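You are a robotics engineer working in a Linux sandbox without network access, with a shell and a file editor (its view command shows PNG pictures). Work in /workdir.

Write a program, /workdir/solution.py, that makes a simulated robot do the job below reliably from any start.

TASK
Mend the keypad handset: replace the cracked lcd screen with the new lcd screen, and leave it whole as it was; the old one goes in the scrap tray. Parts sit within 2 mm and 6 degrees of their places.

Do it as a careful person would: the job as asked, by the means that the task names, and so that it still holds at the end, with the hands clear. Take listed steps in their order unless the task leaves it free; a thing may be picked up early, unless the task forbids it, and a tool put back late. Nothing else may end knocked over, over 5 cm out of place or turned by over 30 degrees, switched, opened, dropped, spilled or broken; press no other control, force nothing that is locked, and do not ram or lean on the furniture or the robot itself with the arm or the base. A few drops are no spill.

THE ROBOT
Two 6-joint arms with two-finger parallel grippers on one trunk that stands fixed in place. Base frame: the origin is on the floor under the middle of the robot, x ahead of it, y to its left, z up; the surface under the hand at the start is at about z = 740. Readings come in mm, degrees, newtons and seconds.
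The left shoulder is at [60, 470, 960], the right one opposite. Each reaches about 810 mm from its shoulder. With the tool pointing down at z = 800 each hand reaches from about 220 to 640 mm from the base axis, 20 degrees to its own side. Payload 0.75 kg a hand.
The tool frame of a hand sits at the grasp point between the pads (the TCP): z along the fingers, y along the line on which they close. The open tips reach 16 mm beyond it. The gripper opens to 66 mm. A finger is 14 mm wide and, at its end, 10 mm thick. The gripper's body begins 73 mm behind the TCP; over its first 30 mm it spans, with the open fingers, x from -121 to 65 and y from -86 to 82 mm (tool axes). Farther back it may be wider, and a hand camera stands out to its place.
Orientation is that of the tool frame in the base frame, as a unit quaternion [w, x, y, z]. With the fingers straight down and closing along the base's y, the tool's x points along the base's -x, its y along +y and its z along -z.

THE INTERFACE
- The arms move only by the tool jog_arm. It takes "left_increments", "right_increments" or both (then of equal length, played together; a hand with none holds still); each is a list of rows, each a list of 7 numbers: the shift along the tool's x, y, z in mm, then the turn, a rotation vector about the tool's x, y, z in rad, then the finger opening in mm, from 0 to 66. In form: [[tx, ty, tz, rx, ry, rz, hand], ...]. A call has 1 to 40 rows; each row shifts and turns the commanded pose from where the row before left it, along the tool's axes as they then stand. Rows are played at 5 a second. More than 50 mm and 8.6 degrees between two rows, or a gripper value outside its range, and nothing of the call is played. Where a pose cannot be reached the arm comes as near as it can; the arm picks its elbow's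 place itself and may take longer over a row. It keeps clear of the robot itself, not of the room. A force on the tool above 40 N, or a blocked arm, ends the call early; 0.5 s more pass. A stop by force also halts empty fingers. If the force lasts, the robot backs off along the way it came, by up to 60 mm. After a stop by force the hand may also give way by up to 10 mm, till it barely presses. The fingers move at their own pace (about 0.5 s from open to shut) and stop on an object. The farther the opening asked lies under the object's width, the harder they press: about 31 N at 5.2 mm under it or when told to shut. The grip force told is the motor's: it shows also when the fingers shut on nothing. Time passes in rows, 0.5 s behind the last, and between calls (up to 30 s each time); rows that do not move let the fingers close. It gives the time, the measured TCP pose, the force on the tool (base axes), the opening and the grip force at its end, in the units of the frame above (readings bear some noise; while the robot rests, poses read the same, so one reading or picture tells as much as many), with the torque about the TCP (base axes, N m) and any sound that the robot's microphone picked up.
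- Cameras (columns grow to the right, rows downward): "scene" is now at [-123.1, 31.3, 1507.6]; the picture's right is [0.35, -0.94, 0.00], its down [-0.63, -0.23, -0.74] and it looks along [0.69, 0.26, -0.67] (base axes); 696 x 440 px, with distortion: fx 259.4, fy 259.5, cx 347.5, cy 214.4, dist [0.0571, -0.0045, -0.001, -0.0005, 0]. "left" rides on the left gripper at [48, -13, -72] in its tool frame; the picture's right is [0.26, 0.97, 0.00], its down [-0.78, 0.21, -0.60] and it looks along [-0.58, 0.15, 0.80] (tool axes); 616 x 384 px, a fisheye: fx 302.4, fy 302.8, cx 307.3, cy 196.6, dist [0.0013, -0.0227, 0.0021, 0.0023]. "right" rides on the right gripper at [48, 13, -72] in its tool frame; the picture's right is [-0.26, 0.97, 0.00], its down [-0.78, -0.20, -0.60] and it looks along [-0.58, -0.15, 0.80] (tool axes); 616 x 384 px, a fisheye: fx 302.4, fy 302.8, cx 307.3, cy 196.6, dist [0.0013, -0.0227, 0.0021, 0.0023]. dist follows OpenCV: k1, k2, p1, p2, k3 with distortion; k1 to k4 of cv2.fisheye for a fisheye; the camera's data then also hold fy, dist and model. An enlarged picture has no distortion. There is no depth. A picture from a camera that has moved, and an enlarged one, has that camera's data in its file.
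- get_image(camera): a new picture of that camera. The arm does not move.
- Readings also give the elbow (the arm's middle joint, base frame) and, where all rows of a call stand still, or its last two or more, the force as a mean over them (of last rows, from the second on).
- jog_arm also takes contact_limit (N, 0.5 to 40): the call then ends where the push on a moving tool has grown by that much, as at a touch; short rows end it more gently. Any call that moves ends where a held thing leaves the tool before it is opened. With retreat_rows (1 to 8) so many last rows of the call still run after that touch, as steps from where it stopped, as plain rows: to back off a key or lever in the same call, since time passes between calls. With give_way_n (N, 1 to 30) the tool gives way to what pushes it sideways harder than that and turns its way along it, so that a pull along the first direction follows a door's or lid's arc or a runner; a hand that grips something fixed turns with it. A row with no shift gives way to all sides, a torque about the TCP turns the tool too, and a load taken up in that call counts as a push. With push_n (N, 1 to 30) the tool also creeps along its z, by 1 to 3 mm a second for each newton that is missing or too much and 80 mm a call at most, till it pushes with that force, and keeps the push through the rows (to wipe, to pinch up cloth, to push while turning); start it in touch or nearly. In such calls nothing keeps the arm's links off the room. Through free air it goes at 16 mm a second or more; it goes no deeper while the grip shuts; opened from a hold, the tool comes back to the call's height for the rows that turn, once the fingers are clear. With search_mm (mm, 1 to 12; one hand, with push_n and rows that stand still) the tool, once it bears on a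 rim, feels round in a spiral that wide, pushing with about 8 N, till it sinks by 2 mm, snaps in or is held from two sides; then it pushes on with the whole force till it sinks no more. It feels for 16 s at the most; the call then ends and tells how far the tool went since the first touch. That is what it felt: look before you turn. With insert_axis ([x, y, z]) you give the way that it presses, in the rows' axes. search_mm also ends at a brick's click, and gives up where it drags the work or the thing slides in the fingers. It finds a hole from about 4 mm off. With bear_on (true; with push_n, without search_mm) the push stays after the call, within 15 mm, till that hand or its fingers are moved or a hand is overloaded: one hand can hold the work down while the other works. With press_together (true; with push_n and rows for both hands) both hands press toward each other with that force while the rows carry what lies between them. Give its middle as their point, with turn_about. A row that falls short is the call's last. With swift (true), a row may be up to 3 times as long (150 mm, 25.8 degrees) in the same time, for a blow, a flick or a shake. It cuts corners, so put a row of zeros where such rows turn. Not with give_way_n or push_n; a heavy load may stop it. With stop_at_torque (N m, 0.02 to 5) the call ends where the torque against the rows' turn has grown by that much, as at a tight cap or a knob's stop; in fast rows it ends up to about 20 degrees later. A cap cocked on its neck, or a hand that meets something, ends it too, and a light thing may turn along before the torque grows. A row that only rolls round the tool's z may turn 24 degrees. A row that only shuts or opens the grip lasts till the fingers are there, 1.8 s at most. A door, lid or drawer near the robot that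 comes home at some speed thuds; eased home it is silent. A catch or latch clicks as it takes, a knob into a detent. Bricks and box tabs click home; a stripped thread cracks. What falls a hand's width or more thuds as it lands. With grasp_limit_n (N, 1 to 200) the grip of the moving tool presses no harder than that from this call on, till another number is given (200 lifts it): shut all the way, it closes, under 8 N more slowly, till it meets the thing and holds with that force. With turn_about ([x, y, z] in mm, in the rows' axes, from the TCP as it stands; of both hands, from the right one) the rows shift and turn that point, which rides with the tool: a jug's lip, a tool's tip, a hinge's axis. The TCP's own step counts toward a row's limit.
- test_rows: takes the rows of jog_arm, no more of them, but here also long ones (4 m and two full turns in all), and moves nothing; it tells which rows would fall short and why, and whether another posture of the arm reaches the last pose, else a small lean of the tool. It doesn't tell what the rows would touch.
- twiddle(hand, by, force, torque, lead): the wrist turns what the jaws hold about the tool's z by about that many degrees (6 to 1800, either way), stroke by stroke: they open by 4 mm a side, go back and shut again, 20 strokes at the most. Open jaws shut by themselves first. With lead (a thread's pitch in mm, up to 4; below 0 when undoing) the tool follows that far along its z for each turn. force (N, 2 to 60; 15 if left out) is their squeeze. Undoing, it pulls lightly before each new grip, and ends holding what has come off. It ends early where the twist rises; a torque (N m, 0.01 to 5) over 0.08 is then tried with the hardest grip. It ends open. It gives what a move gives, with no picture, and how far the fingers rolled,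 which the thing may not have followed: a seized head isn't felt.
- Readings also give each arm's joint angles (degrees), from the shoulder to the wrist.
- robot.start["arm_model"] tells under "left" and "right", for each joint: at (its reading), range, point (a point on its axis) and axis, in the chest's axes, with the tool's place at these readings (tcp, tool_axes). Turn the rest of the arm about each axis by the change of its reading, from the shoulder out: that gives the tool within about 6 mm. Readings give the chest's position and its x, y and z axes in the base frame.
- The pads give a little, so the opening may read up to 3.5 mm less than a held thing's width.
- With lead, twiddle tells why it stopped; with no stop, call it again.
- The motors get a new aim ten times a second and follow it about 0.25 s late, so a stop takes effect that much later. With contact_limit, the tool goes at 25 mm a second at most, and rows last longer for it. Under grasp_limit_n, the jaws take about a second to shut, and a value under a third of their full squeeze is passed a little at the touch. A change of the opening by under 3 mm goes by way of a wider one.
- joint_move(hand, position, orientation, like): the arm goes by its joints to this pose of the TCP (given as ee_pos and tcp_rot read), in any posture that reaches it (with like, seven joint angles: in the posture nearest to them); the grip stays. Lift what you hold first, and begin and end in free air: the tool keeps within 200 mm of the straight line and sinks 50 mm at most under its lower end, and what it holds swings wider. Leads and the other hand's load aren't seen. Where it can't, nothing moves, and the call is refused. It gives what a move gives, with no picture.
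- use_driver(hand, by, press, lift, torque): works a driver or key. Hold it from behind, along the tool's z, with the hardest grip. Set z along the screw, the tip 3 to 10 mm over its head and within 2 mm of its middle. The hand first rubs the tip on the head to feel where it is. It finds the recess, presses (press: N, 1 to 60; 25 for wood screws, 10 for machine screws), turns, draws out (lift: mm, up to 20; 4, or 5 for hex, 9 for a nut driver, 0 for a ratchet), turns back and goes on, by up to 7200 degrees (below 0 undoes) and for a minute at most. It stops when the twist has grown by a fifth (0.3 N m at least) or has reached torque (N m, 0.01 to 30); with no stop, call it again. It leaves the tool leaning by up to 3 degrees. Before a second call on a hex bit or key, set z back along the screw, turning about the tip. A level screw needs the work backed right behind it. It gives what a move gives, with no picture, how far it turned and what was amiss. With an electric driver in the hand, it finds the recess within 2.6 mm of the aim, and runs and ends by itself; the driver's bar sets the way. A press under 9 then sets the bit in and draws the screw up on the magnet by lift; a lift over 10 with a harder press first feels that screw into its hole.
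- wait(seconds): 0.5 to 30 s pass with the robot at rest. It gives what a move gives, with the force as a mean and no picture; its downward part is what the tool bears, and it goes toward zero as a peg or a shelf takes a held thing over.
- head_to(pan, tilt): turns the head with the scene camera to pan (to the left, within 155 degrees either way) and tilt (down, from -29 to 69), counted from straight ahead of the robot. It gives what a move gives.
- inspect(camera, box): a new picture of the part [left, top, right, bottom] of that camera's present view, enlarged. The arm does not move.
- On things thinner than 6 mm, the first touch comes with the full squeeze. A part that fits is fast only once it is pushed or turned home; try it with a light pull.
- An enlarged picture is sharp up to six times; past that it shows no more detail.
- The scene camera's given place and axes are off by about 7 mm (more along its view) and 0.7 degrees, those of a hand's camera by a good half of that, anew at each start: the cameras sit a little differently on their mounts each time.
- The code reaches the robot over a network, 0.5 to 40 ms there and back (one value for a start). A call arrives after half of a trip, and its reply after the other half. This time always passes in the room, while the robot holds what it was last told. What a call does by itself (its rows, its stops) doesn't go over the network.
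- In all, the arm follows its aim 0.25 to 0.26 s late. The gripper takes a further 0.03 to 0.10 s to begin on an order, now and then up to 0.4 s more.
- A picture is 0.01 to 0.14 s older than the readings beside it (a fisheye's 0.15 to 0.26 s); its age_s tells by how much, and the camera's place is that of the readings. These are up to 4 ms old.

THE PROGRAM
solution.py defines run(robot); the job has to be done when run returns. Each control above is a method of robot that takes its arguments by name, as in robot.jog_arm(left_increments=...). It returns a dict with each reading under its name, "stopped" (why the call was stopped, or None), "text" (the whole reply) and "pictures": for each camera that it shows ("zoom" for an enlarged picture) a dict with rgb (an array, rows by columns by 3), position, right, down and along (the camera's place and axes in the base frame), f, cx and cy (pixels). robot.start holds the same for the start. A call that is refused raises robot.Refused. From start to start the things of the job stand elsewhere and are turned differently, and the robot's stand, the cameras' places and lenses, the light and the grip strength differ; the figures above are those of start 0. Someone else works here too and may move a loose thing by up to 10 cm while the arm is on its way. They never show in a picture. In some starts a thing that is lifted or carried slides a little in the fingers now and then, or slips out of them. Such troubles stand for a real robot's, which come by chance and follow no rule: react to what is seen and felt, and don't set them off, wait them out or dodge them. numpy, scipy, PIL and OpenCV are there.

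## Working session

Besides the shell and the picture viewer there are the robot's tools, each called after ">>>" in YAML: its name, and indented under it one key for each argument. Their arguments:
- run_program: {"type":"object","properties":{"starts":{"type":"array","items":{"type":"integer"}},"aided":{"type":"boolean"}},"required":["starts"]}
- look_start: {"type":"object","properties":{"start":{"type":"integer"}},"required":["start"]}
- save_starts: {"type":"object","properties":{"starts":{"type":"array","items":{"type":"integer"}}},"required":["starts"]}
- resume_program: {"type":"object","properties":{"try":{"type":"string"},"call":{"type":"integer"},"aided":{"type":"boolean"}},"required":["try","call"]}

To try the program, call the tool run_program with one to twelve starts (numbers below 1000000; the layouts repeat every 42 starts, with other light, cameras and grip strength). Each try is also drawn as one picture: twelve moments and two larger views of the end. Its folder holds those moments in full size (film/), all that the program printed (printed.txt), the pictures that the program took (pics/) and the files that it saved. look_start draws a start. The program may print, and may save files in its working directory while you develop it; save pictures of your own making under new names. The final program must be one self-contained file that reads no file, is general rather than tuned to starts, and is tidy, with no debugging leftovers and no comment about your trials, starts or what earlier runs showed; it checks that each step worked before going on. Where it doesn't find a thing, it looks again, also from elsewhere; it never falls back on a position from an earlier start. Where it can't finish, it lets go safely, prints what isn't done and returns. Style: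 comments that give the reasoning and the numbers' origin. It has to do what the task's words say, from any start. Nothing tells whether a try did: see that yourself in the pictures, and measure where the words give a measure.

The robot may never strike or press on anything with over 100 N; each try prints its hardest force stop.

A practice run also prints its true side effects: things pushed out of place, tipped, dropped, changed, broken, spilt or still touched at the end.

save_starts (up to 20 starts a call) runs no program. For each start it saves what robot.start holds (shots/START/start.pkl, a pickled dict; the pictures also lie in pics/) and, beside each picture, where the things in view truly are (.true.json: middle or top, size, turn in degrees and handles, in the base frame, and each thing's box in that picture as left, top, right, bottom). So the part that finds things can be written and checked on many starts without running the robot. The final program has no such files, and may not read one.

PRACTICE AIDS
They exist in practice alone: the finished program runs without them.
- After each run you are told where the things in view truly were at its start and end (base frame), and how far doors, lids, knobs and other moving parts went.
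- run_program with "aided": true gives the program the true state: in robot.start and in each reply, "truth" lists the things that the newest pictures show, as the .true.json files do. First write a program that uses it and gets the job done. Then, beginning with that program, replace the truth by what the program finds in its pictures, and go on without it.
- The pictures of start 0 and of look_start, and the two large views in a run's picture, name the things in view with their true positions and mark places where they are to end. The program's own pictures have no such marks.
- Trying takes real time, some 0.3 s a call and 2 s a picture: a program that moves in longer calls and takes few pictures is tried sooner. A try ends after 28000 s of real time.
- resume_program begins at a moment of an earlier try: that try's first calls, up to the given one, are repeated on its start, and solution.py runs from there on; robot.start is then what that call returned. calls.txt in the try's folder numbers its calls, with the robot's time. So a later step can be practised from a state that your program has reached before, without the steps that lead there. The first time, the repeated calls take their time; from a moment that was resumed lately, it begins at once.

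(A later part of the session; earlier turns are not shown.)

View /tmp/m.png

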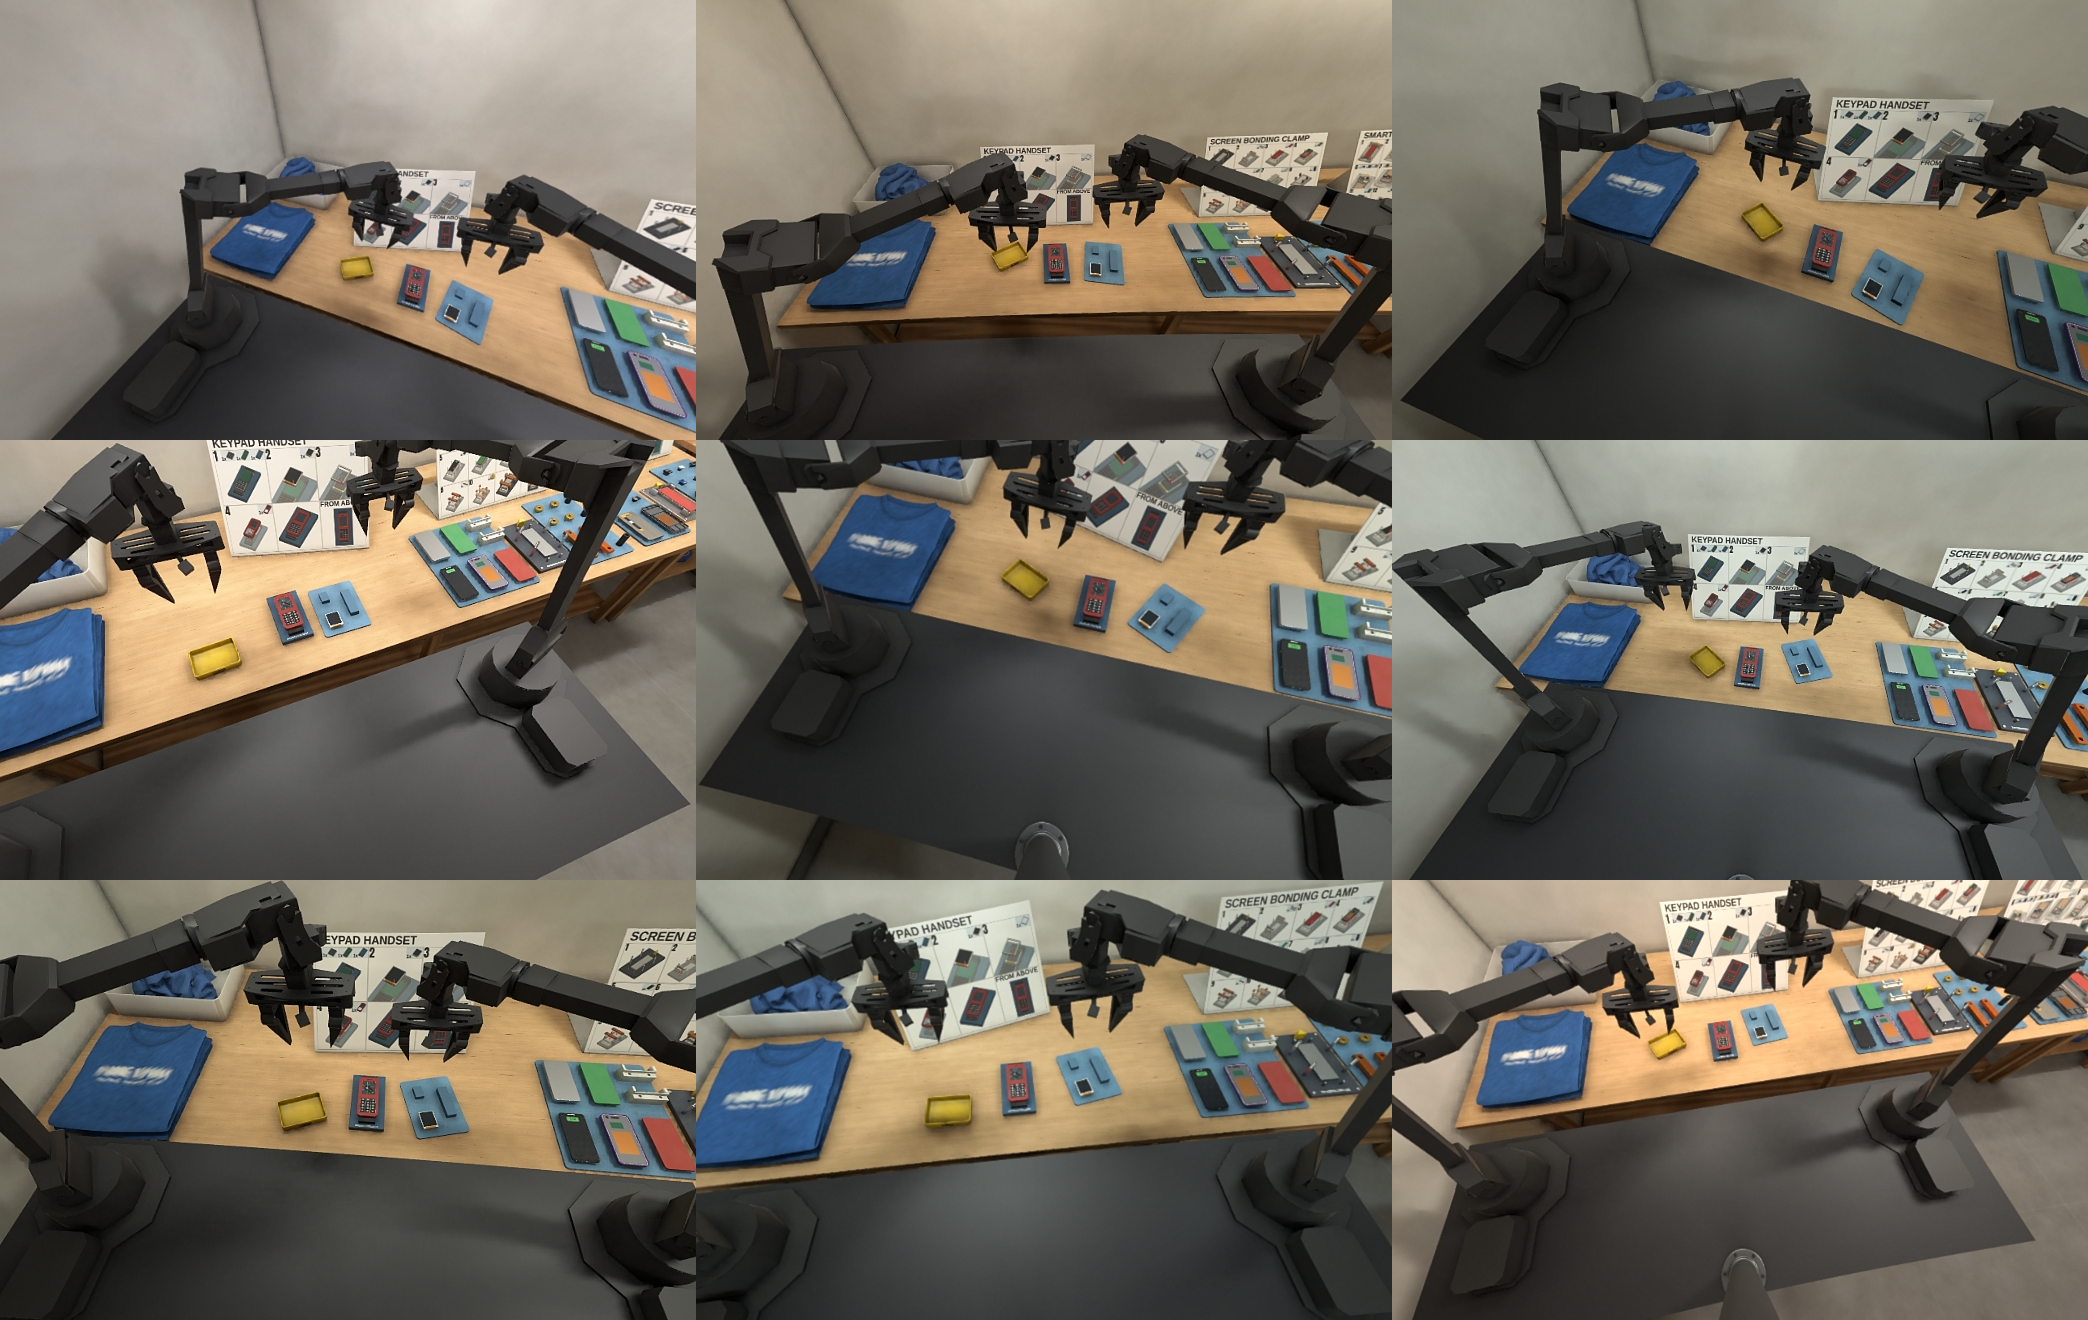

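```bash
mkdir -p /workdir/dev; cd /workdir; cat > dev/base.py <<'EOF'
import numpy as np, cv2, time
from scipy.spatial.transform import Rotation as Rot
from PIL import Image
np.set_printoptions(precision=2, suppress=True, linewidth=160)
DOWN = np.array([[-1.,0,0],[0,1,0],[0,0,-1]])
def Rz(d): return Rot.from_euler('z',d,degrees=True).as_matrix()
def Ry(d): return Rot.from_euler('y',d,degrees=True).as_matrix()
def Rx(d): return Rot.from_euler('x',d,degrees=True).as_matrix()
def q2R(q): return Rot.from_quat([q[1],q[2],q[3],q[0]]).as_matrix()
def project(pic,P):
    P=np.atleast_2d(P)-pic['position']
    c=np.stack([P@pic['right'],P@pic['down'],P@pic['along']],1)
    m=pic.get('model'); fy=pic.get('fy',pic['f'])
    if m=='fisheye':
        r=np.hypot(c[:,0],c[:,1]); th=np.arctan2(r,c[:,2]); k=pic['dist']
        d=th*(1+k[0]*th**2+k[1]*th**4+k[2]*th**6+k[3]*th**8)/np.maximum(r,1e-9)
        x,y=c[:,0]*d,c[:,1]*d
    else:
        x,y=c[:,0]/c[:,2],c[:,1]/c[:,2]
        if m=='radial':
            k=pic['dist']; r2=x*x+y*y; s=1+k[0]*r2+k[1]*r2*r2+k[4]*r2**3
            x,y=x*s+2*k[2]*x*y+k[3]*(r2+2*x*x), y*s+k[2]*(r2+2*y*y)+2*k[3]*x*y
    return np.stack([pic['f']*x+pic['cx'],fy*y+pic['cy']],1)
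class Arm:
    def __init__(s,robot,side):
        s.r=robot; s.side=side; s.last=robot.start
        s.p,s.R=s.pose(); s.g=66.
    def pose(s):
        return np.array(s.last[s.side+'_ee_pos'],float), q2R(s.last[s.side+'_tcp_rot'])
    def rows(s,p,R,g,step=40,ang=7):
        rv=Rot.from_matrix(s.R.T@R).as_rotvec()
        n=int(max(1,np.ceil(np.linalg.norm(p-s.p)/step),np.ceil(np.degrees(np.linalg.norm(rv))/ang)))
        out=[];Rc=s.R.copy()
        for i in range(n):
            out.append([*(Rc.T@(p-s.p)/n),*(rv/n),g]); Rc=Rc@Rot.from_rotvec(rv/n).as_matrix()
        return [[float(v) for v in r] for r in out]
    def go(s,p,R=None,g=None,step=40,still=0,**kw):
        p=np.array(p,float); R=s.R if R is None else R; g=s.g if g is None else g
        rows=s.rows(p,R,g,step)+[[0,0,0,0,0,0,g]]*still
        s.last=s.r.jog_arm(**{s.side+'_increments':rows},**kw)
        s.p,s.R,s.g=p,R,g
        m,Rm=s.pose()
        print(s.side,'go',p,'->',m,'dr',np.degrees(Rot.from_matrix(Rm@R.T).as_rotvec()),'F',s.last[s.side+'_force'],'open',s.last[s.side+'_opening'],s.last['stopped'],list(s.last['pictures']))
        return s.last
def save(pic,name): Image.fromarray(pic['rgb']).save(name+'.png')
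def zoom(robot,cam,pic,P,half,name):
    u,v=project(pic,P)[0]
    H,W=pic['rgb'].shape[:2]
    box=[int(max(0,u-half[0])),int(max(0,v-half[1])),int(min(W,u+half[0])),int(min(H,v+half[1]))]
    r=robot.inspect(camera=cam,box=box)
    z=r['pictures']['zoom']; print(name,box,z['rgb'].shape,{k:v for k,v in z.items() if k!='rgb'})
    save(z,name); return z
EOF
cat dev/base.py > solution.py; cat >> solution.py <<'EOF'
def run(robot):
    L,R=Arm(robot,'left'),Arm(robot,'right')
    r=L.go([330,330,1000],DOWN); print(r['text'])
    R.go([330,-400,1000],DOWN)
    r=robot.head_to(pan=-8,tilt=45); print(r['text'])
    pic=robot.get_image(camera='scene')['pictures']['scene']
    zoom(robot,'scene',pic,[700,-173,873],(85,60),'leaf')
    zoom(robot,'scene',pic,[700,-173+100,930],(45,30),'leaf1')
    zoom(robot,'scene',pic,[700,-173-100,930],(45,30),'leaf2')
    zoom(robot,'scene',pic,[365,-50,770],(50,35),'phone')
    zoom(robot,'scene',pic,[332,-225,750],(55,40),'board')
    R.go([365,-50,900],DOWN)
    pic=robot.get_image(camera='right')['pictures']['right']; save(pic,'r1')
    zoom(robot,'right',pic,[365,-50,770],(120,100),'r1z')
    R.go([330,-50,830],DOWN)
    pic=robot.get_image(camera='right')['pictures']['right']; save(pic,'r2')
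    zoom(robot,'right',pic,[365,-50,770],(150,130),'r2z')
    R.go([300,-200,840],DOWN)
    pic=robot.get_image(camera='right')['pictures']['right']; save(pic,'r3')
    zoom(robot,'right',pic,[298,-186,755],(80,60),'r3z')
    R.go([330,-400,1000],DOWN)
    L.go([365,100,900],Rz(-90)@DOWN)
    L.go([365,40,830],Rz(-90)@DOWN)
    pic=robot.get_image(camera='left')['pictures']['left']; save(pic,'l1')
    zoom(robot,'left',pic,[365,-50,770],(150,90),'l1z')
    L.go([365,40,930])
EOF
```

```text
(no output)
```

>>> run_program:
  starts: [2]
  aided: true

```text
start 2: the program ran to its end; ended at 20 s after 24 calls; force stops 0; side effects: none; picture: runs/002_start2/film.png
truly, at the start (base frame, mm): new lcd screen middle [298.0, -186.0, 755.0], turned -107.0 degrees; keypad phone middle [365.0, -50.0, 767.0], turned -90.0 degrees; keypad middle [337.0, -50.0, 774.0], turned -90.0 degrees; screen bezel middle [389.0, -50.0, 773.0], turned -90.0 degrees; phone front middle [365.0, -50.0, 772.0], turned -90.0 degrees; cracked lcd screen middle [389.0, -50.0, 772.0], turned -90.0 degrees; scrap top [403.0, 137.0, 744.0], turned -127.0 degrees; spare screen board middle [332.0, -225.0, 750.0], turned -107.0 degrees; scrap tray middle [403.0, 137.0, 751.0], turned -127.0 degrees; phone holder middle [365.0, -50.0, 753.0], turned -90.0 degrees; keypad phone leaflet middle [700.0, -173.0, 873.0], turned -73.0 degrees; pressure plate middle [465.0, -533.0, 757.0], turned -90.0 degrees; replacement screen middle [305.0, -533.0, 754.0], turned -90.0 degrees; phone board middle [385.0, -625.0, 746.0], turned -90.0 degrees; foam pad middle [465.0, -625.0, 755.0], turned -90.0 degrees; purple phone middle [305.0, -625.0, 757.0], turned -90.0 degrees
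truly, at the end (base frame, mm): new lcd screen middle [298.0, -186.0, 755.0], turned -107.0 degrees; keypad phone middle [365.0, -50.0, 767.0], turned -90.0 degrees; keypad middle [337.0, -50.0, 774.0], turned -90.0 degrees; screen bezel middle [389.0, -50.0, 773.0], turned -90.0 degrees; phone front middle [365.0, -50.0, 772.0], turned -90.0 degrees; cracked lcd screen middle [389.0, -50.0, 772.0], turned -90.0 degrees; scrap top [403.0, 137.0, 744.0], turned -127.0 degrees; phone holder middle [365.0, -50.0, 753.0], turned -90.0 degrees; scrap tray middle [403.0, 137.0, 751.0], turned -127.0 degrees; replacement screen middle [305.0, -533.0, 754.0], turned -90.0 degrees; spare screen board middle [332.0, -225.0, 750.0], turned -107.0 degrees; pressure plate middle [465.0, -533.0, 757.0], turned -90.0 degrees; purple phone middle [305.0, -625.0, 757.0], turned -90.0 degrees; phone board middle [385.0, -625.0, 746.0], turned -90.0 degrees; foam pad middle [465.0, -625.0, 755.0], turned -90.0 degrees; bed pad middle [305.0, -717.0, 755.0], turned -90.0 degrees
ion': array([-120.8,  -12.1, 1503.1]), 'right': array([-0.14, -0.99,  0.  ]), 'down': array([-0.7 ,  0.1 , -0.71]), 'along': array([ 0.7 , -0.1 , -0.71]), 'f': 2312.4, 'cx': 20.7, 'cy': 678.5, 'age_s': 0.04}
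phone [286, 242, 386, 312] (441, 696, 3) {'position': array([-120.8,  -12.1, 1503.1]), 'right': array([-0.14, -0.99,  0.  ]), 'down': array([-0.7 ,  0.1 , -0.71]), 'along': array([ 0.7 , -0.1 , -0.71]), 'f': 1980.6, 'cx': 420.2, 'cy': -174.1, 'age_s': 0.038}
board [345, 244, 455, 324] (441, 696, 3) {'position': array([-120.8,  -12.1, 1503.1]), 'right': array([-0.14, -0.99,  0.  ]), 'down': array([-0.7 ,  0.1 , -0.71]), 'along': array([ 0.7 , -0.1 , -0.71]), 'f': 1733.7, 'cx': 59.0, 'cy': -163.1, 'age_s': 0.022}
right go [365. -50. 900.] -> [365.6 -54.4 899.3] dr [-0.69 -0.11  0.23] F [-6.7, -9.2, -0.6] open 66.0 None []
r1z [194, 0, 434, 172] (616, 616, 3) {'position': array([317.9, -39.8, 971.4]), 'right': array([ 0.25,  0.97, -0.01]), 'down': array([ 0.77, -0.2 ,  0.6 ]), 'along': array([ 0.58, -0.16, -0.8 ]), 'f': 613.6, 'cx': 287.9, 'cy': 586.8, 'age_s': 0.228}
right go [330. -50. 830.] -> [335.3 -49.4 835. ] dr [-0.11 -0.57  0.11] F [1.4, 1.5, 2.7] open 66.0 None []
r2z [170, 29, 470, 289] (616, 616, 3) {'position': array([286.5, -36.4, 906.2]), 'right': array([0.26, 0.97, 0.  ]), 'down': array([ 0.77, -0.2 ,  0.61]), 'along': array([ 0.59, -0.15, -0.8 ]), 'f': 496.3, 'cx': 275.7, 'cy': 395.3, 'age_s': 0.218}
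right go [ 300. -200.  840.] -> [ 301.7 -197.9  837.2] dr [-0.69 -0.11 -0.11] F [3.6, 6.6, -2.4] open 66.0 None []
r3z [249, 25, 409, 145] (616, 616, 3) {'position': array([ 253. , -184.4,  909. ]), 'right': array([ 0.26,  0.97, -0.01]), 'down': array([ 0.78, -0.2 ,  0.6 ]), 'along': array([ 0.58, -0.16, -0.8 ]), 'f': 997.7, 'cx': 219.6, 'cy': 727.7, 'age_s': 0.232}
right go [ 330. -400. 1000.] -> [ 328.3 -400.2  995.4] dr [-0.23  0.57  0.  ] F [1.0, 1.0, -4.6] open 66.0 None []
left go [365. 100. 900.] -> [364.1 103.1 901.9] dr [0.08 0.24 0.65] F [-5.8, 7.2, -0.1] open 66.0 None []
left go [365.  40. 830.] -> [366.   44.2 833.4] dr [ 0.41  0.24 -0.  ] F [-6.0, 9.4, 1.0] open 66.0 None []
l1z [119, 157, 419, 337] (616, 616, 3) {'position': array([353.1,  92.7, 905.9]), 'right': array([ 0.97,  0.26, -0.  ]), 'down': array([ 0.21, -0.78,  0.59]), 'along': array([ 0.15, -0.57, -0.81]), 'f': 506.1, 'cx': 402.8, 'cy': 196.4, 'age_s': 0.152}
left go [365.  40. 930.] -> [365.2  44.2 917.4] dr [ 1.38  0.89 -0.  ] F [0.4, 0.1, -3.5] open 66.0 None []
```

```bash
cd /workdir; ls -R runs/002_start2 | head -90; head -c 3000 runs/002_start2/printed.txt
```

```text
runs/002_start2:
board.png
calls.txt
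film
film.png
l1.png
l1z.png
leaf.png
leaf1.png
leaf2.png
phone.png
pics
printed.txt
r1.png
r1z.png
r2.png
r2z.png
r3.png
r3z.png
solution.py

runs/002_start2/film:
00_0s.png
01_0s.png
02_5s.png
03_5s.png
04_5s.png
05_10s.png
06_10s.png
07_17s.png
08_17s.png
09_17s.png
10_20s.png
11_20s.png

runs/002_start2/pics:
000_left.json
000_left.png
000_right.json
000_right.png
000_scene.json
000_scene.png
004_scene.json
004_scene.png
005_zoom.json
005_zoom.png
006_zoom.json
006_zoom.png
007_zoom.json
007_zoom.png
008_zoom.json
008_zoom.png
009_zoom.json
009_zoom.png
011_right.json
011_right.png
012_zoom.json
012_zoom.png
015_right.json
015_right.png
016_zoom.json
016_zoom.png
018_right.json
018_right.png
019_zoom.json
019_zoom.png
024_left.json
024_left.png
025_zoom.json
025_zoom.png
left go [ 330.  330. 1000.] -> [330.6 327.5 998.9] dr [-0.23  0.23  0.34] F [5.7, -4.2, 2.3] open 66.0 None []
time: 1.8
left_ee_pos: [330.6, 327.5, 998.9]
left_tcp_rot: [-0.002, -0.003, 1.0, -0.002]
left_force: [5.7, -4.2, 2.3]
left_moment: [0.07, 0.05, 0.08]
left_opening: 66.0
left_gripper_force: 0.1
left_joint angles: [27.6, -8.7, 0.0, 111.6, 0.3, 77.2, 27.8]
left_elbow: [71.7, 464.0, 1266.1]
right_ee_pos: [398.0, -267.0, 1001.9]
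right_tcp_rot: [-0.009, -0.001, 1.0, -0.005]
right_force: [1.0, 1.4, -0.9]
right_moment: [-0.09, 0.06, 0.0]
right_opening: 66.0
right_gripper_force: 0.1
right_joint angles: [31.0, 8.3, 0.0, 90.7, 0.0, 82.3, 30.8]
right_elbow: [148.5, -416.7, 1250.9]
left joints allow a turn about the tool's z of: [200.0, -140.0]
chest position: [0.0, -0.2, 960.3]
chest axes: [[1.0, 0.0, 0.0], [0.0, 1.0, 0.0], [0.0, 0.0, 1.0]]
head pan, tilt: [20.0, 52.8]
right go [ 330. -400. 1000.] -> [ 332.7 -397.5 1000.5] dr [0.   0.   0.11] F [5.8, 2.8, 2.5] open 66.0 None []
time: 4.5
left_ee_pos: [329.5, 327.6, 998.0]
left_tcp_rot: [-0.002, -0.002, 1.0, -0.003]
left_force: [5.6, -3.7, 1.8]
left_moment: [0.06, 0.03, 0.09]
left_opening: 66.0
left_gripper_force: 0.0
left_joint angles: [27.6, -8.8, 0.0, 111.9, 0.4, 77.1, 27.7]
left_elbow: [70.1, 463.9, 1264.7]
right_ee_pos: [331.8, -397.7, 999.9]
right_tcp_rot: [0.0, -0.001, 1.0, 0.0]
right_force: [6.1, 4.0, 2.6]
right_moment: [-0.08, 0.05, -0.02]
right_opening: 66.0
right_gripper_force: 0.0
right_joint angles: [14.8, -13.4, 0.0, 116.0, 0.1, 77.4, 14.6]
right_elbow: [49.7, -474.5, 1263.9]
chest position: [0.0, -0.2, 960.3]
chest axes: [[1.0, 0.0, 0.0], [0.0, 1.0, 0.0], [0.0, 0.0, 1.0]]
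head pan, tilt: [-8.0, 45.1]
leaf [276, 109, 446, 229] (441, 696, 3) {'position': array([-120.8,  -12.1, 1503.1]), 'right': array([-0.14, -0.99,  0.  ]), 'down': array([-0.7 ,  0.1 , -0.71]), 'along': array([ 0.7 , -0.1 , -0.71]), 'f': 1156.2, 'cx': 298.4, 'cy': 386.5, 'age_s': 0.045}
leaf1 [285, 128, 375, 188] (441, 696, 3) {'position': array([-120.8,  -12.1, 1503.1]), 'right': array([-0.14, -0.99,  0.  ]), 'down': array([-0.7 ,  0.1 , -0.71]), 'along': array([ 0.7 , -0.1 , -0.71]), 'f': 2312.4, 'cx': 476.3, 'cy': 634.8, 'age_s': 0.043}
leaf2 [347, 122, 437, 182] (441, 696, 3) {'position': array([-120.8,  -12.1, 1503.1]), 'right': array([-0.14, -0.99,  0.  ]), 'down': array([-0.7 ,  0.1 , -0.71]), 'along': array([ 0.7 , -0.1 , -0.71]), 'f': 2312.4, 'cx': 20.7, 'cy': 678.5, 'age_s': 0.04}
phone [286, 242, 386, 312] (441, 696, 3) {'position': array([-120.8,  -12.1, 1503.1]), 'right': array([-0.14, -0.99,  0.  ]), 'down': array([-0.7 ,  0.1 , -0.71]), 'along': array([ 0.7 , -0.1 , -0.71]), 'f': 1980.6, 'cx': 420.2, 'cy': -174.1, 'age_s': 0.038}
board [345, 244, 455, 324] (441, 696, 3) {'position': array([-120.8,  -12.1, 1503.1]), 'right': array([-0.14, -0.99,  0.  ]), 'down': array([-0.7 ,  0.1 , -0.71]), 'along': array([ 0.7 , -0.1 , -0.71]), 'f': 1733.7, 'cx': 59.0, 'cy': -163.1, 'age_s': 0.022}
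right go [365. -50. 90
```

```bash
cd /workdir; cat > dev/mont.py <<'EOF'
import sys
from PIL import Image, ImageDraw
def mont(files,cols,out='/tmp/m.png',scale=1.0):
    ims=[Image.open(f).convert('RGB') for f in files]
    ims=[im.resize((int(im.width*scale),int(im.height*scale)),Image.LANCZOS) for im in ims]
    W=max(i.width for i in ims);H=max(i.height for i in ims)
    m=Image.new('RGB',(W*cols,H*((len(ims)+cols-1)//cols)))
    for i,im in enumerate(ims):
        ImageDraw.Draw(im).text((3,3),'/'.join(files[i].split('/')[-2:]),fill=(255,255,0))
        m.paste(im,((i%cols)*W,(i//cols)*H))
    m.save(out)
if __name__=='__main__':
    mont(sys.argv[4:],int(sys.argv[1]),sys.argv[3],float(sys.argv[2]))
EOF
cd runs/002_start2; python3 ../../dev/mont.py 2 1 /tmp/m.png leaf.png leaf1.png leaf2.png board.png; python3 ../../dev/mont.py 2 1 /tmp/m2.png r1z.png r2z.png r3z.png l1z.png
```

```text
(no output)
```

View /tmp/m.png

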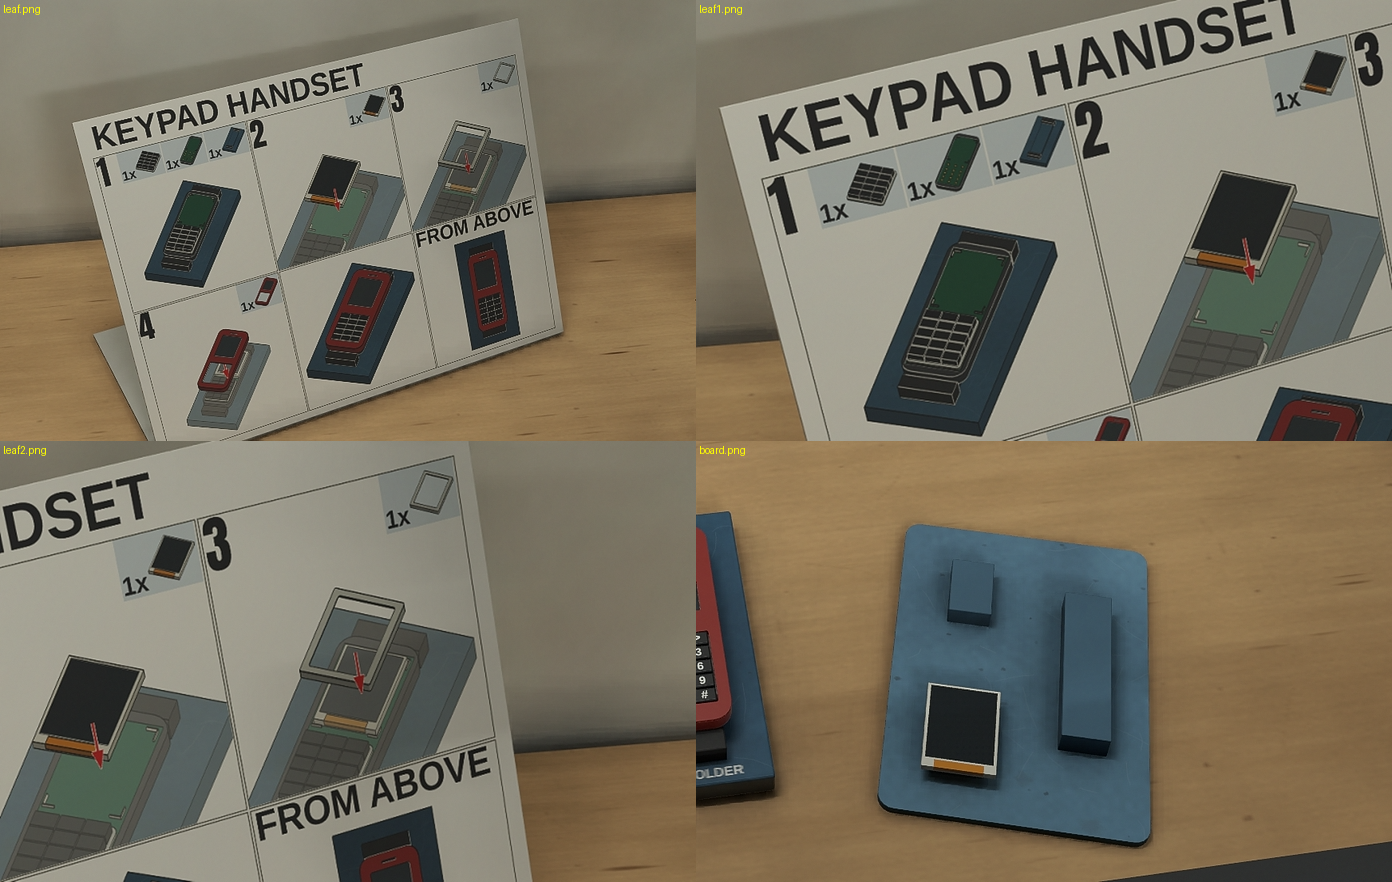

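View /tmp/m2.png

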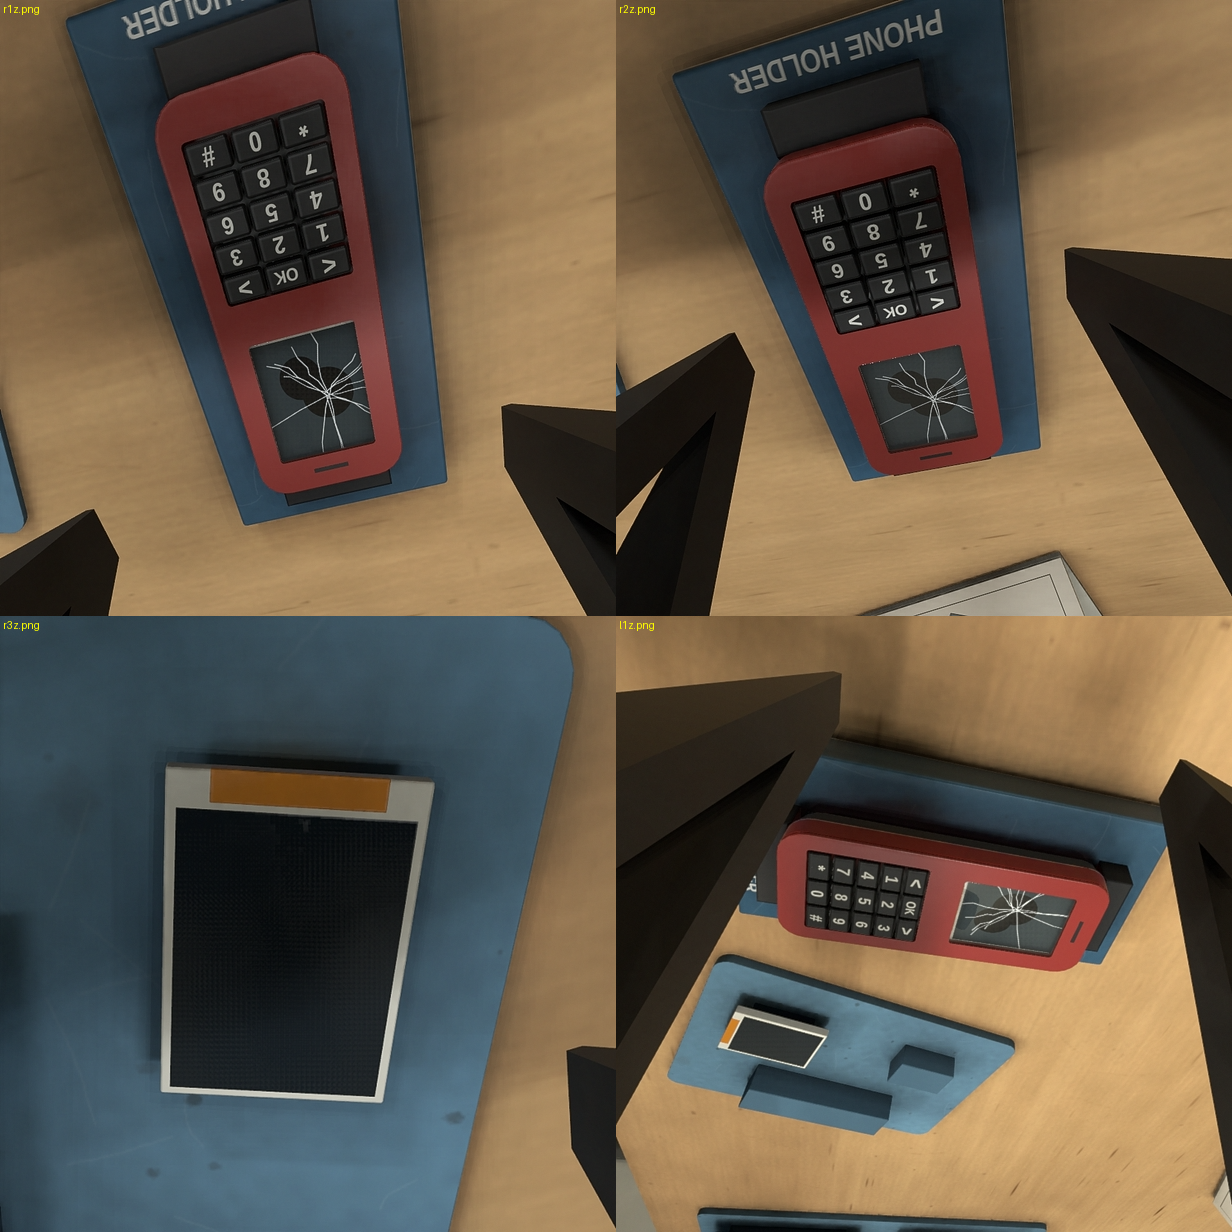

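```bash
cd /workdir; cat >> dev/base.py <<'EOF'
import pickle
class Log:
    def __init__(s,robot):
        s.robot=robot; s.start=robot.start; s.Refused=robot.Refused; s.log=[]
    def __getattr__(s,n):
        f=getattr(s.robot,n)
        def g(**kw):
            r=f(**kw)
            d={k:v for k,v in r.items() if k not in('pictures',)}
            d['pictures']={c:{a:b for a,b in p.items() if a!='rgb'} for c,p in r.get('pictures',{}).items()}
            s.log.append((n,kw,d)); return r
        return g
    def dump(s): pickle.dump(({k:v for k,v in s.start.items() if k!='pictures'},s.log),open('log.pkl','wb'))
EOF
cat dev/base.py > solution.py; cat >> solution.py <<'EOF'
def run(robot):
    robot=Log(robot)
    L,R=Arm(robot,'left'),Arm(robot,'right')
    L.go([330,330,1000],DOWN)
    R.go([380,-60,900],Rz(90)@DOWN,still=3)
    r=robot.head_to(pan=-8,tilt=45)
    pic=robot.get_image(camera='scene')['pictures']['scene']
    zoom(robot,'scene',pic,[380,-60,980],(90,60),'grip1')
    R.go([380,-60,900],DOWN,still=3)
    p0=np.array([380,-60,850.])
    R.go(p0,DOWN,still=3)
    for ax in range(3):
        e=np.eye(3)[ax]
        for k in [2,4,6,8,10,12,10,8,6,4,2,0,-2,-4,-6,-4,-2,0]:
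            R.go(p0+k*e)
        robot.wait(seconds=2); robot.wait(seconds=5)
    for g in [66,50,36,20,0]:
        R.go(p0,g=g,still=3)
        z=robot.inspect(camera='right',box=[130,60,480,384])['pictures']['zoom']; save(z,f'fing{g}')
    R.go(p0,g=66)
    i=0
    for p,Rm in [([365,-50,850],DOWN),([385,-50,820],DOWN),([345,-50,840],Ry(-15)@DOWN),([365,-60,850],Rz(60)@DOWN),([365,-60,850],Rz(-60)@DOWN),([365,-60,850],Rz(-120)@DOWN),([365,-50,850],Rz(-179)@DOWN),([365,-50,860],Ry(-20)@Rz(-179)@DOWN)]:
        r=robot.test_rows(right_increments=R.rows(np.array(p,float),Rm,66)); print(r['text'][:300])
        R.go(p,Rm,still=3)
        pic=robot.get_image(camera='right')['pictures']['right']
        zoom(robot,'right',pic,[365,-50,770],(150,150),f'ph{i}'); i+=1
    pic=robot.get_image(camera='scene')['pictures']['scene']
    zoom(robot,'scene',pic,[380,-60,900],(90,60),'grip2')
    robot.dump()
EOF
```

```text
(no output)
```

>>> run_program:
  starts: [2]

```text
start 2: the program ran to its end; ended at 108 s after 112 calls; force stops 0; side effects: none; picture: runs/003_start2/film.png
truly, at the start (base frame, mm): new lcd screen middle [298.0, -186.0, 755.0], turned -107.0 degrees; keypad phone middle [365.0, -50.0, 767.0], turned -90.0 degrees; keypad middle [337.0, -50.0, 774.0], turned -90.0 degrees; screen bezel middle [389.0, -50.0, 773.0], turned -90.0 degrees; phone front middle [365.0, -50.0, 772.0], turned -90.0 degrees; cracked lcd screen middle [389.0, -50.0, 772.0], turned -90.0 degrees; scrap top [403.0, 137.0, 744.0], turned -127.0 degrees; spare screen board middle [332.0, -225.0, 750.0], turned -107.0 degrees; scrap tray middle [403.0, 137.0, 751.0], turned -127.0 degrees; phone holder middle [365.0, -50.0, 753.0], turned -90.0 degrees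; keypad phone leaflet middle [700.0, -173.0, 873.0], turned -73.0 degrees; pressure plate middle [465.0, -533.0, 757.0], turned -90.0 degrees; replacement screen middle [305.0, -533.0, 754.0], turned -90.0 degrees; phone board middle [385.0, -625.0, 746.0], turned -90.0 degrees; foam pad middle [465.0, -625.0, 755.0], turned -90.0 degrees; purple phone middle [305.0, -625.0, 757.0], turned -90.0 degrees
truly, at the end (base frame, mm): new lcd screen middle [298.0, -186.0, 755.0], turned -107.0 degrees; keypad phone middle [365.0, -50.0, 767.0], turned -90.0 degrees; keypad middle [337.0, -50.0, 774.0], turned -90.0 degrees; phone front middle [365.0, -50.0, 772.0], turned -90.0 degrees; cracked lcd screen middle [389.0, -50.0, 772.0], turned -90.0 degrees; scrap top [403.0, 137.0, 744.0], turned -127.0 degrees; phone holder middle [365.0, -50.0, 753.0], turned -90.0 degrees; spare screen board middle [332.0, -225.0, 750.0], turned -107.0 degrees; scrap tray middle [403.0, 137.0, 751.0], turned -127.0 degrees; folded blue t-shirt middle [405.0, 546.0, 769.0], turned -89.0 degrees; folded blue t-shirt middle [411.0, 538.0, 749.0], turned -91.0 degrees; keypad phone leaflet middle [700.0, -173.0, 873.0], turned -73.0 degrees
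right': array([0.25, 0.97, 0.04]), 'down': array([ 0.6 , -0.19,  0.78]), 'along': array([ 0.76, -0.17, -0.62]), 'f': 469.0, 'cx': 287.9, 'cy': 455.9, 'age_s': 0.226}
every row is in reach
right go [365. -60. 850.] -> [363.5 -60.9 849.7] dr [-0.61 -0.09  0.26] F [-8.0, -8.8, 1.2] open 66.3 None []
ph3 [170, 0, 470, 265] (616, 616, 3) {'position': array([328.4, -95.5, 922.4]), 'right': array([-0.71,  0.7 , -0.01]), 'down': array([0.56, 0.58, 0.59]), 'along': array([ 0.42,  0.42, -0.81]), 'f': 468.0, 'cx': 275.0, 'cy': 453.5, 'age_s': 0.24}
every row is in reach
right go [365. -60. 850.] -> [364.3 -60.3 849.6] dr [-0.63 -0.17  0.67] F [-6.0, -8.0, 1.1] open 66.3 None []
ph4 [164, 0, 464, 230] (616, 616, 3) {'position': array([350.6, -11. , 921.2]), 'right': array([ 0.96,  0.27, -0.  ]), 'down': array([ 0.22, -0.77,  0.61]), 'along': array([ 0.16, -0.58, -0.8 ]), 'f': 469.1, 'cx': 290.6, 'cy': 483.1, 'age_s': 0.215}
every row is in reach
right go [365. -60. 850.] -> [365.4 -59.7 849.5] dr [-0.44 -0.39  0.67] F [-2.6, -2.5, 2.2] open 66.3 None []
ph5 [142, 0, 442, 237] (616, 616, 3) {'position': array([399.8, -23. , 921.7]), 'right': array([ 0.72, -0.7 ,  0.01]), 'down': array([-0.56, -0.57,  0.6 ]), 'along': array([-0.41, -0.43, -0.8 ]), 'f': 467.2, 'cx': 347.3, 'cy': 479.2, 'age_s': 0.239}
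right hand would fall short: row 1, 2, 3, 4, 5, 6, 7, 8, 9 (row 1: joint 6 at its end (1 is at the shoulder); short by 2.0 mm and 4.0 degrees; another posture of the arm reaches the last pose)
right go [365. -50. 850.] -> [366.8 -61.4 849.4] dr [-0.    0.24 57.31] F [-2.3, -2.3, 0.6] open 66.3 None []
ph6 [139, 0, 439, 237] (616, 616, 3) {'position': array([403.6, -26.3, 921.4]), 'right': array([ 0.69, -0.73, -0.  ]), 'down': array([-0.58, -0.55,  0.6 ]), 'along': array([-0.44, -0.41, -0.8 ]), 'f': 466.3, 'cx': 355.0, 'cy': 479.9, 'age_s': 0.244}
every row is in reach
right go [365. -50. 860.] -> [366.5 -60.3 852.1] dr [-0.53  0.77 56.84] F [6.9, 8.8, -2.7] open 66.3 None []
ph7 [153, 0, 453, 284] (616, 616, 3) {'position': array([388.8, -48.1, 936.4]), 'right': array([ 0.69, -0.72, -0.08]), 'down': array([-0.67, -0.67,  0.31]), 'along': array([-0.28, -0.16, -0.95]), 'f': 469.4, 'cx': 319.1, 'cy': 433.8, 'age_s': 0.233}
grip2 [248, 183, 428, 303] (441, 696, 3) {'position': array([-120.6,  -12.1, 1503.4]), 'right': array([-0.14, -0.99,  0.  ]), 'down': array([-0.7 ,  0.1 , -0.71]), 'along': array([ 0.7 , -0.1 , -0.71]), 'f': 1153.1, 'cx': 382.4, 'cy': 115.3, 'age_s': 0.028}
```

```bash
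cd /workdir/runs/003_start2; grep "^right go" printed.txt | cut -c10-120 | head -62; python3 ../../dev/mont.py 3 0.8 /tmp/m.png grip1.png grip2.png fing66.png fing36.png fing0.png ph1.png
```

```text
[380. -60. 900.] -> [381.3 -62.2 900.4] dr [-0.57 -0.41 -0.65] F [-8.1, -9.6, -0.6] open 66.0 None []
[380. -60. 900.] -> [381.1 -61.4 899.9] dr [-0.57 -0.23  0.46] F [-4.1, -6.2, -0.3] open 66.0 None []
[380. -60. 850.] -> [383.  -58.5 854.5] dr [ 0.   -0.69  0.34] F [1.0, 0.5, 2.7] open 66.0 None []
[382. -60. 850.] -> [382.6 -58.9 852.4] dr [-0.23 -0.46  0.46] F [-3.4, -3.2, 1.9] open 66.0 None []
[384. -60. 850.] -> [382.6 -59.3 851.5] dr [-0.23 -0.34  0.34] F [-3.9, -5.6, 2.2] open 66.0 None []
[386. -60. 850.] -> [383.7 -60.7 849.6] dr [-0.57 -0.23  0.11] F [-7.6, -9.2, 0.2] open 66.0 None []
[388. -60. 850.] -> [386.3 -59.6 850.5] dr [-0.46 -0.34  0.11] F [-8.5, -9.6, -0.4] open 66.0 None []
[390. -60. 850.] -> [387.5 -59.6 849.4] dr [-0.57 -0.23  0.11] F [-8.0, -9.9, 0.6] open 66.0 None []
[392. -60. 850.] -> [390.  -60.2 849.7] dr [-0.57 -0.23  0.11] F [-8.7, -9.2, 0.7] open 66.0 None []
[390. -60. 850.] -> [390.2 -60.2 849.8] dr [-0.57 -0.23  0.11] F [-3.6, -4.4, 1.0] open 66.0 None []
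[388. -60. 850.] -> [390.5 -59.9 849.2] dr [-0.46 -0.34  0.11] F [4.6, 4.9, 0.8] open 66.0 None []
[386. -60. 850.] -> [390.1 -60.6 848.3] dr [-0.57 -0.23  0.11] F [4.0, 5.0, 1.1] open 66.0 None []
[384. -60. 850.] -> [388.6 -61.7 846. ] dr [-0.69 -0.11 -0.11] F [6.4, 6.1, -1.3] open 66.0 None []
[382. -60. 850.] -> [386.9 -63.1 843. ] dr [-0.92  0.11 -0.11] F [7.3, 8.3, -0.7] open 66.0 None []
[380. -60. 850.] -> [383.8 -62.9 841. ] dr [-1.15  0.34 -0.11] F [8.7, 9.9, -2.5] open 66.0 None []
[378. -60. 850.] -> [381.6 -62.9 840. ] dr [-1.15  0.34 -0.11] F [8.6, 9.6, -2.6] open 66.0 None []
[376. -60. 850.] -> [380.4 -63.1 839.7] dr [-1.15  0.34 -0.11] F [9.2, 11.5, -2.7] open 66.0 None []
[374. -60. 850.] -> [378.5 -63.5 839.8] dr [-1.15  0.34 -0.11] F [8.7, 10.1, -2.1] open 66.0 None []
[376. -60. 850.] -> [378.4 -63.5 839.9] dr [-1.15  0.34 -0.11] F [6.2, 7.5, -3.0] open 66.0 None []
[378. -60. 850.] -> [378.  -63.9 840.4] dr [-1.38  0.34 -0.11] F [-1.6, -1.7, -3.0] open 66.0 None []
[380. -60. 850.] -> [378.8 -62.6 842.4] dr [-1.15  0.34 -0.11] F [-3.0, -4.3, -2.5] open 66.0 None []
[380. -58. 850.] -> [379.8 -61.4 845.1] dr [-0.92  0.11 -0.11] F [-4.4, -6.5, -0.9] open 66.0 None []
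[380. -56. 850.] -> [381.  -60.  846.8] dr [-0.8   0.   -0.11] F [-5.9, -8.4, -0.4] open 66.0 None []
[380. -54. 850.] -> [382.6 -57.9 849.9] dr [-0.46 -0.23 -0.11] F [-7.3, -9.9, 0.7] open 66.0 None []
[380. -52. 850.] -> [383.4 -56.5 849.4] dr [-0.46 -0.23 -0.11] F [-6.3, -10.0, 0.5] open 66.0 None []
[380. -50. 850.] -> [383.3 -54.5 849.8] dr [-0.46 -0.23 -0.11] F [-6.5, -10.8, 0.3] open 66.0 None []
[380. -48. 850.] -> [383.3 -52.5 849.8] dr [-0.46 -0.23 -0.11] F [-6.6, -11.2, 0.2] open 66.0 None []
[380. -50. 850.] -> [383.6 -52.  849.8] dr [-0.34 -0.34 -0.11] F [0.9, 2.1, 0.6] open 66.0 None []
[380. -52. 850.] -> [383.3 -52.4 848.3] dr [-0.46 -0.34 -0.11] F [3.0, 4.8, 0.8] open 66.0 None []
[380. -54. 850.] -> [381.8 -54.1 845.1] dr [-0.69  0.   -0.11] F [6.5, 8.1, -0.5] open 66.0 None []
[380. -56. 850.] -> [380.5 -55.8 842.6] dr [-1.03  0.11  0.  ] F [7.2, 9.7, -1.0] open 66.0 None []
[380. -58. 850.] -> [378.9 -57.8 839.6] dr [-1.15  0.34  0.11] F [7.8, 12.1, -2.3] open 66.0 None []
[380. -60. 850.] -> [378.7 -59.  839.6] dr [-1.15  0.34  0.11] F [7.1, 12.1, -2.7] open 66.0 None []
[380. -62. 850.] -> [379.3 -61.7 840.1] dr [-1.15  0.34  0.11] F [8.4, 11.8, -1.6] open 66.0 None []
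[380. -64. 850.] -> [378.8 -62.5 839.6] dr [-1.15  0.34  0.11] F [7.2, 11.1, -2.4] open 66.0 None []
[380. -66. 850.] -> [379.1 -65.3 840.1] dr [-1.15  0.34  0.11] F [9.0, 11.0, -3.4] open 66.0 None []
[380. -64. 850.] -> [379.1 -65.5 840.1] dr [-1.15  0.34  0.11] F [1.8, 2.7, -3.3] open 66.0 None []
[380. -62. 850.] -> [379.3 -65.6 841. ] dr [-1.26  0.46  0.11] F [-3.5, -3.7, -1.3] open 66.0 None []
[380. -60. 850.] -> [380.7 -63.8 844.6] dr [-1.03  0.23  0.11] F [-3.9, -5.2, -1.4] open 66.0 None []
[380. -60. 852.] -> [380.8 -63.1 845.9] dr [-1.03  0.11  0.11] F [-3.6, -5.0, -1.8] open 66.0 None []
[380. -60. 854.] -> [380.6 -63.5 846.1] dr [-1.15  0.34  0.11] F [-2.4, -4.5, -2.2] open 66.0 None []
[380. -60. 856.] -> [380.2 -64.3 846.5] dr [-1.26  0.46  0.11] F [-1.8, -2.5, -3.1] open 66.0 None []
[380. -60. 858.] -> [380.1 -64.2 847.6] dr [-1.38  0.57  0.11] F [-2.0, -2.9, -3.4] open 66.0 None []
[380. -60. 860.] -> [380.  -64.5 848.2] dr [-1.49  0.57  0.11] F [-1.5, -2.4, -3.0] open 66.0 None []
[380. -60. 862.] -> [379.7 -64.3 849.5] dr [-1.6   0.57  0.11] F [-0.9, -1.7, -3.9] open 66.0 None []
[380. -60. 860.] -> [380.  -63.9 849.7] dr [-1.49  0.57  0.11] F [-0.2, 1.2, -2.6] open 66.0 None []
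[380. -60. 858.] -> [380.7 -63.2 850.1] dr [-1.26  0.34  0.11] F [1.8, 0.9, -2.3] open 66.0 None []
[380. -60. 856.] -> [381.7 -62.  850. ] dr [-0.92  0.11  0.11] F [3.6, 3.0, -0.8] open 66.0 None []
[380. -60. 854.] -> [382.1 -61.3 850. ] dr [-0.69 -0.11  0.11] F [2.8, 3.5, 0.1] open 66.0 None []
[380. -60. 852.] -> [382.4 -60.9 849.9] dr [-0.57 -0.23  0.11] F [4.7, 5.2, 1.9] open 66.0 None []
[380. -60. 850.] -> [383.  -60.2 849.9] dr [-0.34 -0.34  0.11] F [4.8, 4.9, 1.0] open 66.0 None []
[380. -60. 848.] -> [382.9 -60.2 848.5] dr [-0.34 -0.46  0.11] F [3.4, 3.9, 0.9] open 66.0 None []
[380. -60. 846.] -> [383.3 -59.7 848.2] dr [-0.11 -0.57  0.11] F [2.4, 3.0, 2.2] open 66.0 None []
[380. -60. 844.] -> [383.2 -59.4 847.6] dr [ 0.   -0.57  0.11] F [1.6, 2.0, 2.8] open 66.0 None []
[380. -60. 846.] -> [383.  -59.7 847.4] dr [-0.11 -0.57  0.11] F [0.4, -0.4, 0.7] open 66.0 None []
[380. -60. 848.] -> [382.9 -60.5 847.1] dr [-0.23 -0.46  0.11] F [1.2, 2.3, 0.8] open 66.0 None []
[380. -60. 850.] -> [382.1 -61.4 847.1] dr [-0.46 -0.23  0.11] F [1.0, -0.2, -0.3] open 66.0 None []
[380. -60. 850.] -> [381.9 -61.5 847.2] dr [-0.57 -0.23  0.11] F [-0.3, -0.1, -0.2] open 66.0 None []
[380. -60. 850.] -> [382.4 -60.9 846.6] dr [-0.34 -0.34  0.11] F [4.7, 5.6, 0.7] open 50.2 None []
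[380. -60. 850.] -> [380.9 -62.5 846.9] dr [-0.92  0.11  0.11] F [-5.4, -6.1, -0.9] open 36.0 None []
[380. -60. 850.] -> [381.  -62.4 847. ] dr [-0.8   0.    0.11] F [-2.3, -4.2, -0.3] open 20.1 None []
[380. -60. 850.] -> [381.1 -62.2 847.1] dr [-0.8   0.    0.11] F [-3.5, -4.6, -0.8] open 0.0 None []
```

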